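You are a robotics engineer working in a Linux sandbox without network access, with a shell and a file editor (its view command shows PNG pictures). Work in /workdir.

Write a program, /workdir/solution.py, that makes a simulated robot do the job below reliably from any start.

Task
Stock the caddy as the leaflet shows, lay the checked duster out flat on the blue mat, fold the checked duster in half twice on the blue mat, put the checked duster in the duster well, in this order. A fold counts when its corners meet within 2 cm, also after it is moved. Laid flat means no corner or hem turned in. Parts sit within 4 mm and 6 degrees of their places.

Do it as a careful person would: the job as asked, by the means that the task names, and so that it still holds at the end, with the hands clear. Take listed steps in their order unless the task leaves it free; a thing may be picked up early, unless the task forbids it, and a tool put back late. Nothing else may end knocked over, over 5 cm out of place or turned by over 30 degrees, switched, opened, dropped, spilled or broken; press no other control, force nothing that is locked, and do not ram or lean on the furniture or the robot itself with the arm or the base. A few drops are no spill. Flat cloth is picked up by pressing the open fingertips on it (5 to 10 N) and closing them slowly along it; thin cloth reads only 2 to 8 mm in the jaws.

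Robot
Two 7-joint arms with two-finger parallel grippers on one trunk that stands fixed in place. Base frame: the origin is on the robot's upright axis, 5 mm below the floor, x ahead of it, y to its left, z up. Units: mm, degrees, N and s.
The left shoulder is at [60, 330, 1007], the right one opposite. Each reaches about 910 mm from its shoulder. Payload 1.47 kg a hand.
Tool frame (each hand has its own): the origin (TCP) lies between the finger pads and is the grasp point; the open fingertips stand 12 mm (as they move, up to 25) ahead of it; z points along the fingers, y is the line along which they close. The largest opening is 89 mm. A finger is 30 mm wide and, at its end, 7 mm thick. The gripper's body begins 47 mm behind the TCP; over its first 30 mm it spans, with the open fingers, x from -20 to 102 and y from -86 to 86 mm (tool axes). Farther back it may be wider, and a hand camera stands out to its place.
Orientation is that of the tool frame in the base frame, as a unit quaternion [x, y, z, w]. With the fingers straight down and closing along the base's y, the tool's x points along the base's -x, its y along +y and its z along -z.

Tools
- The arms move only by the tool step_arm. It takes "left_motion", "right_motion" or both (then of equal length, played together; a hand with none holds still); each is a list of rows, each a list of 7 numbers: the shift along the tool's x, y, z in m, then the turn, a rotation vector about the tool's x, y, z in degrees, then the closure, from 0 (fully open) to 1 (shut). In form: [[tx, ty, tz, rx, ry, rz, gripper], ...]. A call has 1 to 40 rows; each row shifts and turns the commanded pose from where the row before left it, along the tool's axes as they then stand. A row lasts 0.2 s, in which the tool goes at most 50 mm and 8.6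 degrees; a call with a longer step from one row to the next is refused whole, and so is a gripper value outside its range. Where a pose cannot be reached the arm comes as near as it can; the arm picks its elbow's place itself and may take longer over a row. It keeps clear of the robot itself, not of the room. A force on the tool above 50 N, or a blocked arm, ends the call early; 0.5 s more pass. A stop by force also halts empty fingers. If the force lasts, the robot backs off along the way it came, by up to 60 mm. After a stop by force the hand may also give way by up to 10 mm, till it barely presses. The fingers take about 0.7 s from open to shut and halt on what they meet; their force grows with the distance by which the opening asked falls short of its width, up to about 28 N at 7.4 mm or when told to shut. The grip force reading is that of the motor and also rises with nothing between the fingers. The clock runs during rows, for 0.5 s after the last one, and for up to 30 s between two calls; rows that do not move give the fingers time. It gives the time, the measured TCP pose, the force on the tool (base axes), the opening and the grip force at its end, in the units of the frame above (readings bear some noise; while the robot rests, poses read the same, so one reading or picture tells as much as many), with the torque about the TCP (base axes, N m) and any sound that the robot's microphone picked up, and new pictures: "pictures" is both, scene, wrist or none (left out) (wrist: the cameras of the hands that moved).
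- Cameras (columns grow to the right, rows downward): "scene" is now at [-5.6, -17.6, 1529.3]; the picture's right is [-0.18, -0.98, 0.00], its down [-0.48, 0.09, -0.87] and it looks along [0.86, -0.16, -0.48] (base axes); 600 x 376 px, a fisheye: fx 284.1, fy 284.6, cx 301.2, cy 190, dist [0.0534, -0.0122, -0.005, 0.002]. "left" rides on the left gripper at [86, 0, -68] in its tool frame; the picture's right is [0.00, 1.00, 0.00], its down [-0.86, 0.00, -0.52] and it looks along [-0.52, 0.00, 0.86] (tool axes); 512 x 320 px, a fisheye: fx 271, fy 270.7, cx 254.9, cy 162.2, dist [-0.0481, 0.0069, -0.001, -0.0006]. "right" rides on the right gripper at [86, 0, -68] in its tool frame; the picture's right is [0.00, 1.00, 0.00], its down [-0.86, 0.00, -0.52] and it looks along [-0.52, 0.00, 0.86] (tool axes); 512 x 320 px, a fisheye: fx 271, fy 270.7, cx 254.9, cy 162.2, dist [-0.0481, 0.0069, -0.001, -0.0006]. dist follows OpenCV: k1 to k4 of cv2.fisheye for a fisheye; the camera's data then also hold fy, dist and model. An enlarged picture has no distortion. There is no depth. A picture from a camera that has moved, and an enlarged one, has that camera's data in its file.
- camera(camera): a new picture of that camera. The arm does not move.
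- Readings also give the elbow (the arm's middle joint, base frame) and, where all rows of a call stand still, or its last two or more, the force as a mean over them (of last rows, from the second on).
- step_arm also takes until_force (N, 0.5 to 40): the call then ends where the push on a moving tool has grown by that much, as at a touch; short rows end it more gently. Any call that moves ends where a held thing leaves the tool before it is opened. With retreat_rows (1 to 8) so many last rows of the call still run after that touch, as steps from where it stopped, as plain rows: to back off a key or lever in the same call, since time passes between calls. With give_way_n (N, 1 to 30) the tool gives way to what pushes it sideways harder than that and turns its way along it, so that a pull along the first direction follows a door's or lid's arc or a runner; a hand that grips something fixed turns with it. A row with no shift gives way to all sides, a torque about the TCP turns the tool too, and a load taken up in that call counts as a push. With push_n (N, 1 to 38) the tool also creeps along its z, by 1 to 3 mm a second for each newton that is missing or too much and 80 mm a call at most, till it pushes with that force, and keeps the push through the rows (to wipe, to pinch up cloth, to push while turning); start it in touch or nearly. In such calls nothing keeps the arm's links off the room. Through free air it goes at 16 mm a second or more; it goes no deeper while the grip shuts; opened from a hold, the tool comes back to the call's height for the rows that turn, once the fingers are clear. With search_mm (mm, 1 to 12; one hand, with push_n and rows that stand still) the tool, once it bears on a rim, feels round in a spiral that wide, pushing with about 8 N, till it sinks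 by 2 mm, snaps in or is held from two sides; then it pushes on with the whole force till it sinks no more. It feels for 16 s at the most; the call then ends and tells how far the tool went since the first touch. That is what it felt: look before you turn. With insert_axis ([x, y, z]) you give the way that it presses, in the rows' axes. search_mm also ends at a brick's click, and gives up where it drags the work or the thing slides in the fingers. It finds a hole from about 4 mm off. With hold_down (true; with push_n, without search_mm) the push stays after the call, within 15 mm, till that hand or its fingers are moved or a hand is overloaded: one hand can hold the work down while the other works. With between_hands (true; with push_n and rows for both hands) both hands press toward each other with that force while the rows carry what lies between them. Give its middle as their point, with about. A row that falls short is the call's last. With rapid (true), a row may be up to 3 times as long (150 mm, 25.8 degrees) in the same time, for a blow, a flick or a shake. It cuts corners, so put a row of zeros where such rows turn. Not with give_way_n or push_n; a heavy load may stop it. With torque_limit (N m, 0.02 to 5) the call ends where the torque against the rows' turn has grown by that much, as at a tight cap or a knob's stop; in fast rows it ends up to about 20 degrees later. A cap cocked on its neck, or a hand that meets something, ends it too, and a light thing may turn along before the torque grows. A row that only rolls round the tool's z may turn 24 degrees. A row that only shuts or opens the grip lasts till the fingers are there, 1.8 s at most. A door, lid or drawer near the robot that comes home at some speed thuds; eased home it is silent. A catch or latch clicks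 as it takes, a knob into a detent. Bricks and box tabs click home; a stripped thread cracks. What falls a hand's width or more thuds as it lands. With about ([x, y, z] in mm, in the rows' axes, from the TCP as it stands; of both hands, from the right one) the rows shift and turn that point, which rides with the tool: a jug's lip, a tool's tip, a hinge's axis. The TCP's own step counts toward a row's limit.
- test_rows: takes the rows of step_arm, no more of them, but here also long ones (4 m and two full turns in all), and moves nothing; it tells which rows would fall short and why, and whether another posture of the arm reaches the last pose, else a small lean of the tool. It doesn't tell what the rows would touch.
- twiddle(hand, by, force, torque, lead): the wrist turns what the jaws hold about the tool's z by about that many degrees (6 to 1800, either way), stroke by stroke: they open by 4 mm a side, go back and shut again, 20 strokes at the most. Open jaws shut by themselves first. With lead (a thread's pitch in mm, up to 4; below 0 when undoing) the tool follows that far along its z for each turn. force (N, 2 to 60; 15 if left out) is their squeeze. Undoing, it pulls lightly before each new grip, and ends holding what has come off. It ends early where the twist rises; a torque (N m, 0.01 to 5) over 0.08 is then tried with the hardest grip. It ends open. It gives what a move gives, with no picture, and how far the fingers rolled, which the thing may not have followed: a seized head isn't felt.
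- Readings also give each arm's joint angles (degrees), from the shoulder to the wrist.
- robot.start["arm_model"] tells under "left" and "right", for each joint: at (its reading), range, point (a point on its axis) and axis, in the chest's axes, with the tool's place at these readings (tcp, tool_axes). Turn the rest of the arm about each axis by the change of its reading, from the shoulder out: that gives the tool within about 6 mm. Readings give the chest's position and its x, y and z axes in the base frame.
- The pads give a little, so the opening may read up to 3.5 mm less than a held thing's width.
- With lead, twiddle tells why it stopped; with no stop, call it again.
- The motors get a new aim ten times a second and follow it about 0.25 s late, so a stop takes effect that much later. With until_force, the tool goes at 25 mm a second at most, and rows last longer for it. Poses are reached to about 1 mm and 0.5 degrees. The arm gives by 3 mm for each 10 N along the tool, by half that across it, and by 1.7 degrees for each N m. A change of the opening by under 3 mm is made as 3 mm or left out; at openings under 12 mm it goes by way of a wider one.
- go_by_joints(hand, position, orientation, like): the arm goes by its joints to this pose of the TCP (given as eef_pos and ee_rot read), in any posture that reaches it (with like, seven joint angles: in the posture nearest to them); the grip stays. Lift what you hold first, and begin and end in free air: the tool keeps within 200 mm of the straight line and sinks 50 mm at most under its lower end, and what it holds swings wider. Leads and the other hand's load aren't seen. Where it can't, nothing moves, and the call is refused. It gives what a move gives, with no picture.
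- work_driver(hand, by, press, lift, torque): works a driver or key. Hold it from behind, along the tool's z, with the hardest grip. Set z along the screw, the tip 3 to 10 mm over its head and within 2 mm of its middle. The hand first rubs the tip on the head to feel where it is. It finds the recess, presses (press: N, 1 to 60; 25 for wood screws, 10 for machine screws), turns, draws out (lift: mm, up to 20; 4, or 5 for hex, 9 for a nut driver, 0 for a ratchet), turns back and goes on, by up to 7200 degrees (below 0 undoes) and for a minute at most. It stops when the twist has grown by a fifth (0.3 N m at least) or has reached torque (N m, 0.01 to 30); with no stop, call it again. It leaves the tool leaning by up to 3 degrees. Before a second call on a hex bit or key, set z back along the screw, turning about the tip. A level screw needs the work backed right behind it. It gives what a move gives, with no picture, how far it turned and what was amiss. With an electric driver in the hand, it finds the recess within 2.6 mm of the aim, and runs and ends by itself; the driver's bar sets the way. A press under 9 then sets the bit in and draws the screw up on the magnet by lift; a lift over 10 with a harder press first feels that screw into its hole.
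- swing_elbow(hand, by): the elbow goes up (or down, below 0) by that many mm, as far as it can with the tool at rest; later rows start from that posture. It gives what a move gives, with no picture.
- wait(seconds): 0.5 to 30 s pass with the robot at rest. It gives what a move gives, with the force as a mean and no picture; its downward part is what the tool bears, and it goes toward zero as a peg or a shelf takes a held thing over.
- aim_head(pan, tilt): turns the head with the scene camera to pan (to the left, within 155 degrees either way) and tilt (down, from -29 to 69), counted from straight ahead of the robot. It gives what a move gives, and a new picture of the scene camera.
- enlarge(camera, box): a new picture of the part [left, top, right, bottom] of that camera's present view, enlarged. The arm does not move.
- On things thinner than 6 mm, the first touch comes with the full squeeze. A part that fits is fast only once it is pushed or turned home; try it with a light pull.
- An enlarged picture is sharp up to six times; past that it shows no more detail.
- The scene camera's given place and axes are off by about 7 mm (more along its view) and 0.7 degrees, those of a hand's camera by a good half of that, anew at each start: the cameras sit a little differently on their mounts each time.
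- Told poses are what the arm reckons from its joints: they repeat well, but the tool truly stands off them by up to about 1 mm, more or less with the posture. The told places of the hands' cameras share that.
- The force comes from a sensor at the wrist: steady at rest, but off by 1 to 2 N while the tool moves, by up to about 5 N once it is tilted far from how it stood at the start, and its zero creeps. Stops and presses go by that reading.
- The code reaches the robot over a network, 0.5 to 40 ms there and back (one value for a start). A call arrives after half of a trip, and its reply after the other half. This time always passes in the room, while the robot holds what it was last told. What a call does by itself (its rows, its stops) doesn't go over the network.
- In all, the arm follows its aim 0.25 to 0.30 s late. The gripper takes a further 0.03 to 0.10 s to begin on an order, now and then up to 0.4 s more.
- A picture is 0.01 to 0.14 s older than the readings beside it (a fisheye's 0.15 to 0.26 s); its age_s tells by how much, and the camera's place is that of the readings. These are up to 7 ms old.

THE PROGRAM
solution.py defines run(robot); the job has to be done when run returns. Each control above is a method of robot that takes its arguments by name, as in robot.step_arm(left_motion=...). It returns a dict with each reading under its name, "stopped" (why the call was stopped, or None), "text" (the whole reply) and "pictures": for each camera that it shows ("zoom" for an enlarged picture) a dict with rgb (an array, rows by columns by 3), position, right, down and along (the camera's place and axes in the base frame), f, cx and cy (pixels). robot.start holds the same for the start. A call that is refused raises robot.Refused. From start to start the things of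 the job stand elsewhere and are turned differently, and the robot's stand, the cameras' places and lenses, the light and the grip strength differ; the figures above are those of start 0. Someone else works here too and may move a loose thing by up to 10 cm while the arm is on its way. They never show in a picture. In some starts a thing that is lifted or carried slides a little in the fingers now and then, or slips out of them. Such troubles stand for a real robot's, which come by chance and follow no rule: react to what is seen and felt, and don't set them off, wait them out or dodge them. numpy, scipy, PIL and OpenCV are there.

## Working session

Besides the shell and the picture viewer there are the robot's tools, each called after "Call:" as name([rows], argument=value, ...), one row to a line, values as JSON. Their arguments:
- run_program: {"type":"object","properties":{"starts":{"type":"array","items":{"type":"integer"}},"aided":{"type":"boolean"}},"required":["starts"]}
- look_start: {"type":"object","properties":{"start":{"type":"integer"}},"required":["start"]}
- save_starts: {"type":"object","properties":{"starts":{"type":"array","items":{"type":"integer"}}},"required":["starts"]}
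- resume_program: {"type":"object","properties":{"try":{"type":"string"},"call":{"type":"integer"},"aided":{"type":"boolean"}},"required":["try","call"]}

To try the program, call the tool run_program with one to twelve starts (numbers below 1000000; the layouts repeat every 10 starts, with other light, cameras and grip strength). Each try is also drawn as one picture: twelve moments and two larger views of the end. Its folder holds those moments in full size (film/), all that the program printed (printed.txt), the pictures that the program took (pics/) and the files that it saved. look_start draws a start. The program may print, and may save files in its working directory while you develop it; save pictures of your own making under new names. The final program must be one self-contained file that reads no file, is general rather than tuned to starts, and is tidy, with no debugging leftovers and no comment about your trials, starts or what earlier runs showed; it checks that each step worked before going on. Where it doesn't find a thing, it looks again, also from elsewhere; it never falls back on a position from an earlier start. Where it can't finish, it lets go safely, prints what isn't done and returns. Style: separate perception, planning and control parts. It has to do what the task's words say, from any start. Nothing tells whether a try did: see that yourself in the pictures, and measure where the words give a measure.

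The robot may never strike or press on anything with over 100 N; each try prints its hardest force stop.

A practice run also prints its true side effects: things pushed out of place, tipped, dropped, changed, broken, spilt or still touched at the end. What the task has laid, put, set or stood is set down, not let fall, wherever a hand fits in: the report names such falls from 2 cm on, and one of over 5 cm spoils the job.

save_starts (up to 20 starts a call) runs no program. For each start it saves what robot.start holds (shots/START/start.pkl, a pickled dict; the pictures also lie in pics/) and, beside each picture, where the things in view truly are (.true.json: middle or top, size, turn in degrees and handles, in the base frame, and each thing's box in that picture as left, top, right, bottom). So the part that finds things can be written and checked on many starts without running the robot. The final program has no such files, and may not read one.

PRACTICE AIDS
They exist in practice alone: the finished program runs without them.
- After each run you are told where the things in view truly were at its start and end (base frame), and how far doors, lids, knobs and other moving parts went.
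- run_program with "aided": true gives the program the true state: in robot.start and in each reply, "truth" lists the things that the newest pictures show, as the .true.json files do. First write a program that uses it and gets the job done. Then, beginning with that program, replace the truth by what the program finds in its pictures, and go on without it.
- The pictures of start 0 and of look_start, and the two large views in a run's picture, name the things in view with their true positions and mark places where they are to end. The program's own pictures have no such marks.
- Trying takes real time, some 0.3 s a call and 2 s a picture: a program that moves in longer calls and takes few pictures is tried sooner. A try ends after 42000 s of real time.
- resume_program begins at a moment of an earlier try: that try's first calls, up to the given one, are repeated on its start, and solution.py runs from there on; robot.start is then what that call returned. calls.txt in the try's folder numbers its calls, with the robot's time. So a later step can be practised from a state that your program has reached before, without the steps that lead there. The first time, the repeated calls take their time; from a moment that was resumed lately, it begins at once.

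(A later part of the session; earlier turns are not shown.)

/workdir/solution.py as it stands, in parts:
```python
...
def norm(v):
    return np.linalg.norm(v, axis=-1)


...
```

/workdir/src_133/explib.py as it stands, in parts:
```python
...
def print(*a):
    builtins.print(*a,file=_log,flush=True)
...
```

```bash
cd /workdir; cmp solution.py runs/141_start274/solution.py && echo same-as-run; python3 - <<'F'
import numpy as np
R={264:[[804,332,775],[809,323,766],[809,328,764],[805,329,777]],
270:[[812,234,762],[818,238,770],[819,238,769],[823,239,769]],
271:[[825,229,756],[826,225,756],[824,227,754],[822,229,758]],
272:[[793,268,767],[799,265,764],[785,265,763],[783,261,769]],
273:[[778,268,773],[768,254,771],[779,259,765],[774,267,763]],
274:[[810,324,767],[816,309,775],[819,308,772],[818,318,764]]}
for k,v in R.items():
    K=np.array(v,float); print(k, np.linalg.norm(K[:,None]-K,axis=-1).max().round(1))
P={270:([747,172,-89],[[767,387],[663,384],[819,388],[715,386],[789,310],[676,307]]),
271:([744,169,-95],[[787,381],[683,390],[839,376],[735,385],[800,301],[688,311]]),
272:([720,196,-88],[[738,410],[635,408],[790,412],[687,410],[762,334],[648,331]]),
273:([708,199,-88],[[723,415],[620,410],[776,416],[672,412],[747,339],[635,334]]),
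274:([735,260,-90],[[759,475],[654,474],[810,475],[707,474],[780,398],[667,397]])}
for k,(w,p) in P.items():
    a=np.radians(w[2]+90); M=np.array([[np.cos(a),-np.sin(a)],[np.sin(a),np.cos(a)]])
    print(k,((np.array(p)-w[:2])@M).round().astype(int).tolist())
F
cat runs/141_start*/printed.txt
```

```text
same-as-run
264 13.7
270 14.0
271 6.0
272 17.2
273 17.3
274 19.0
270 [[24, 215], [-80, 213], [76, 215], [-28, 215], [44, 137], [-69, 136]]
271 [[24, 215], [-80, 215], [77, 214], [-28, 214], [44, 136], [-68, 137]]
272 [[25, 213], [-78, 215], [77, 213], [-26, 215], [47, 136], [-67, 137]]
273 [[23, 215], [-81, 214], [76, 214], [-29, 214], [44, 139], [-68, 137]]
274 [[24, 215], [-81, 214], [75, 215], [-28, 214], [45, 138], [-68, 137]]
```

View /workdir/runs/141_start273/film.png

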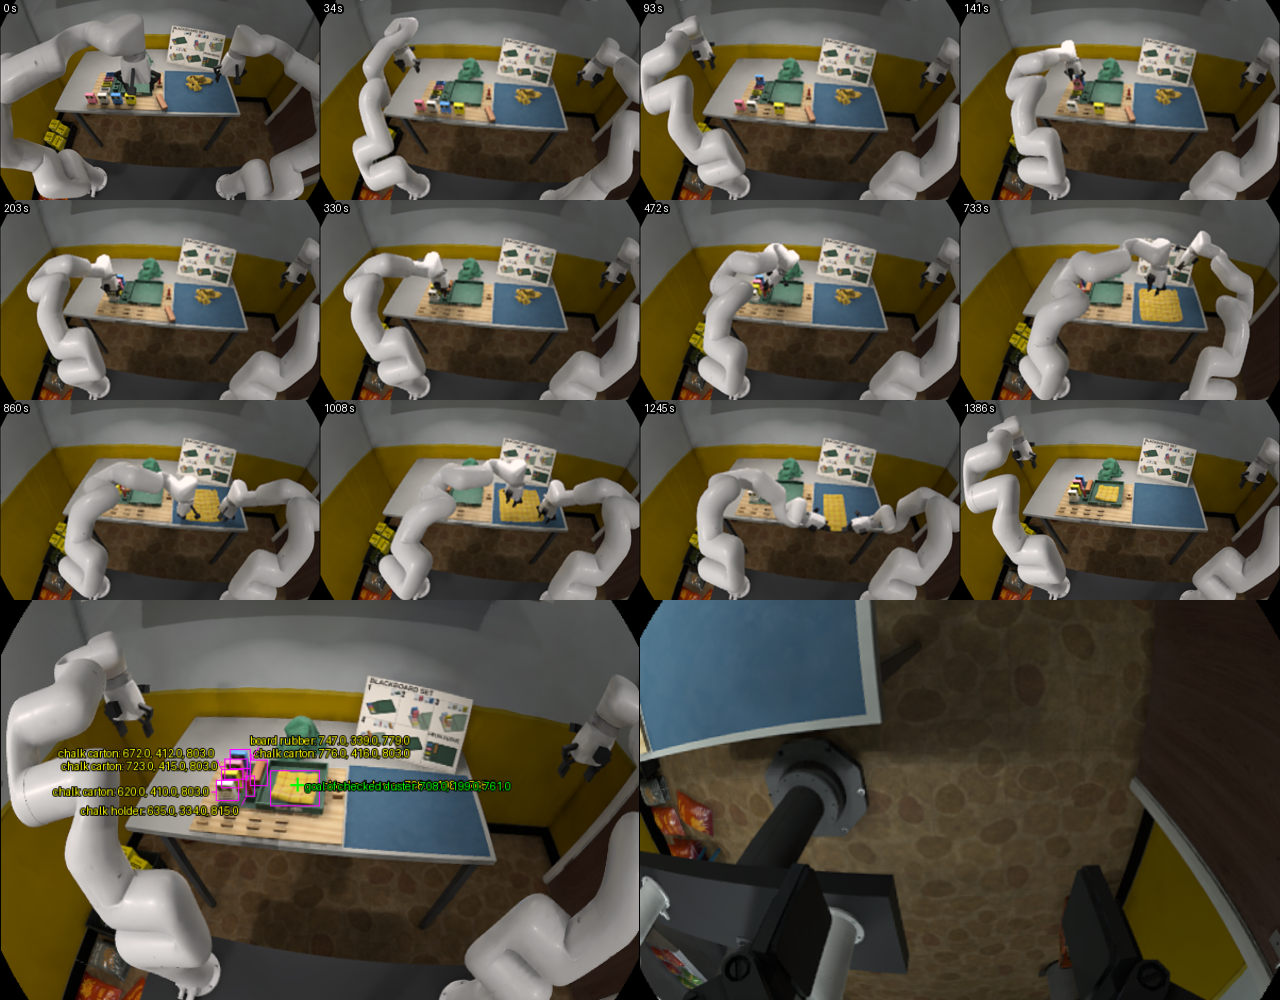

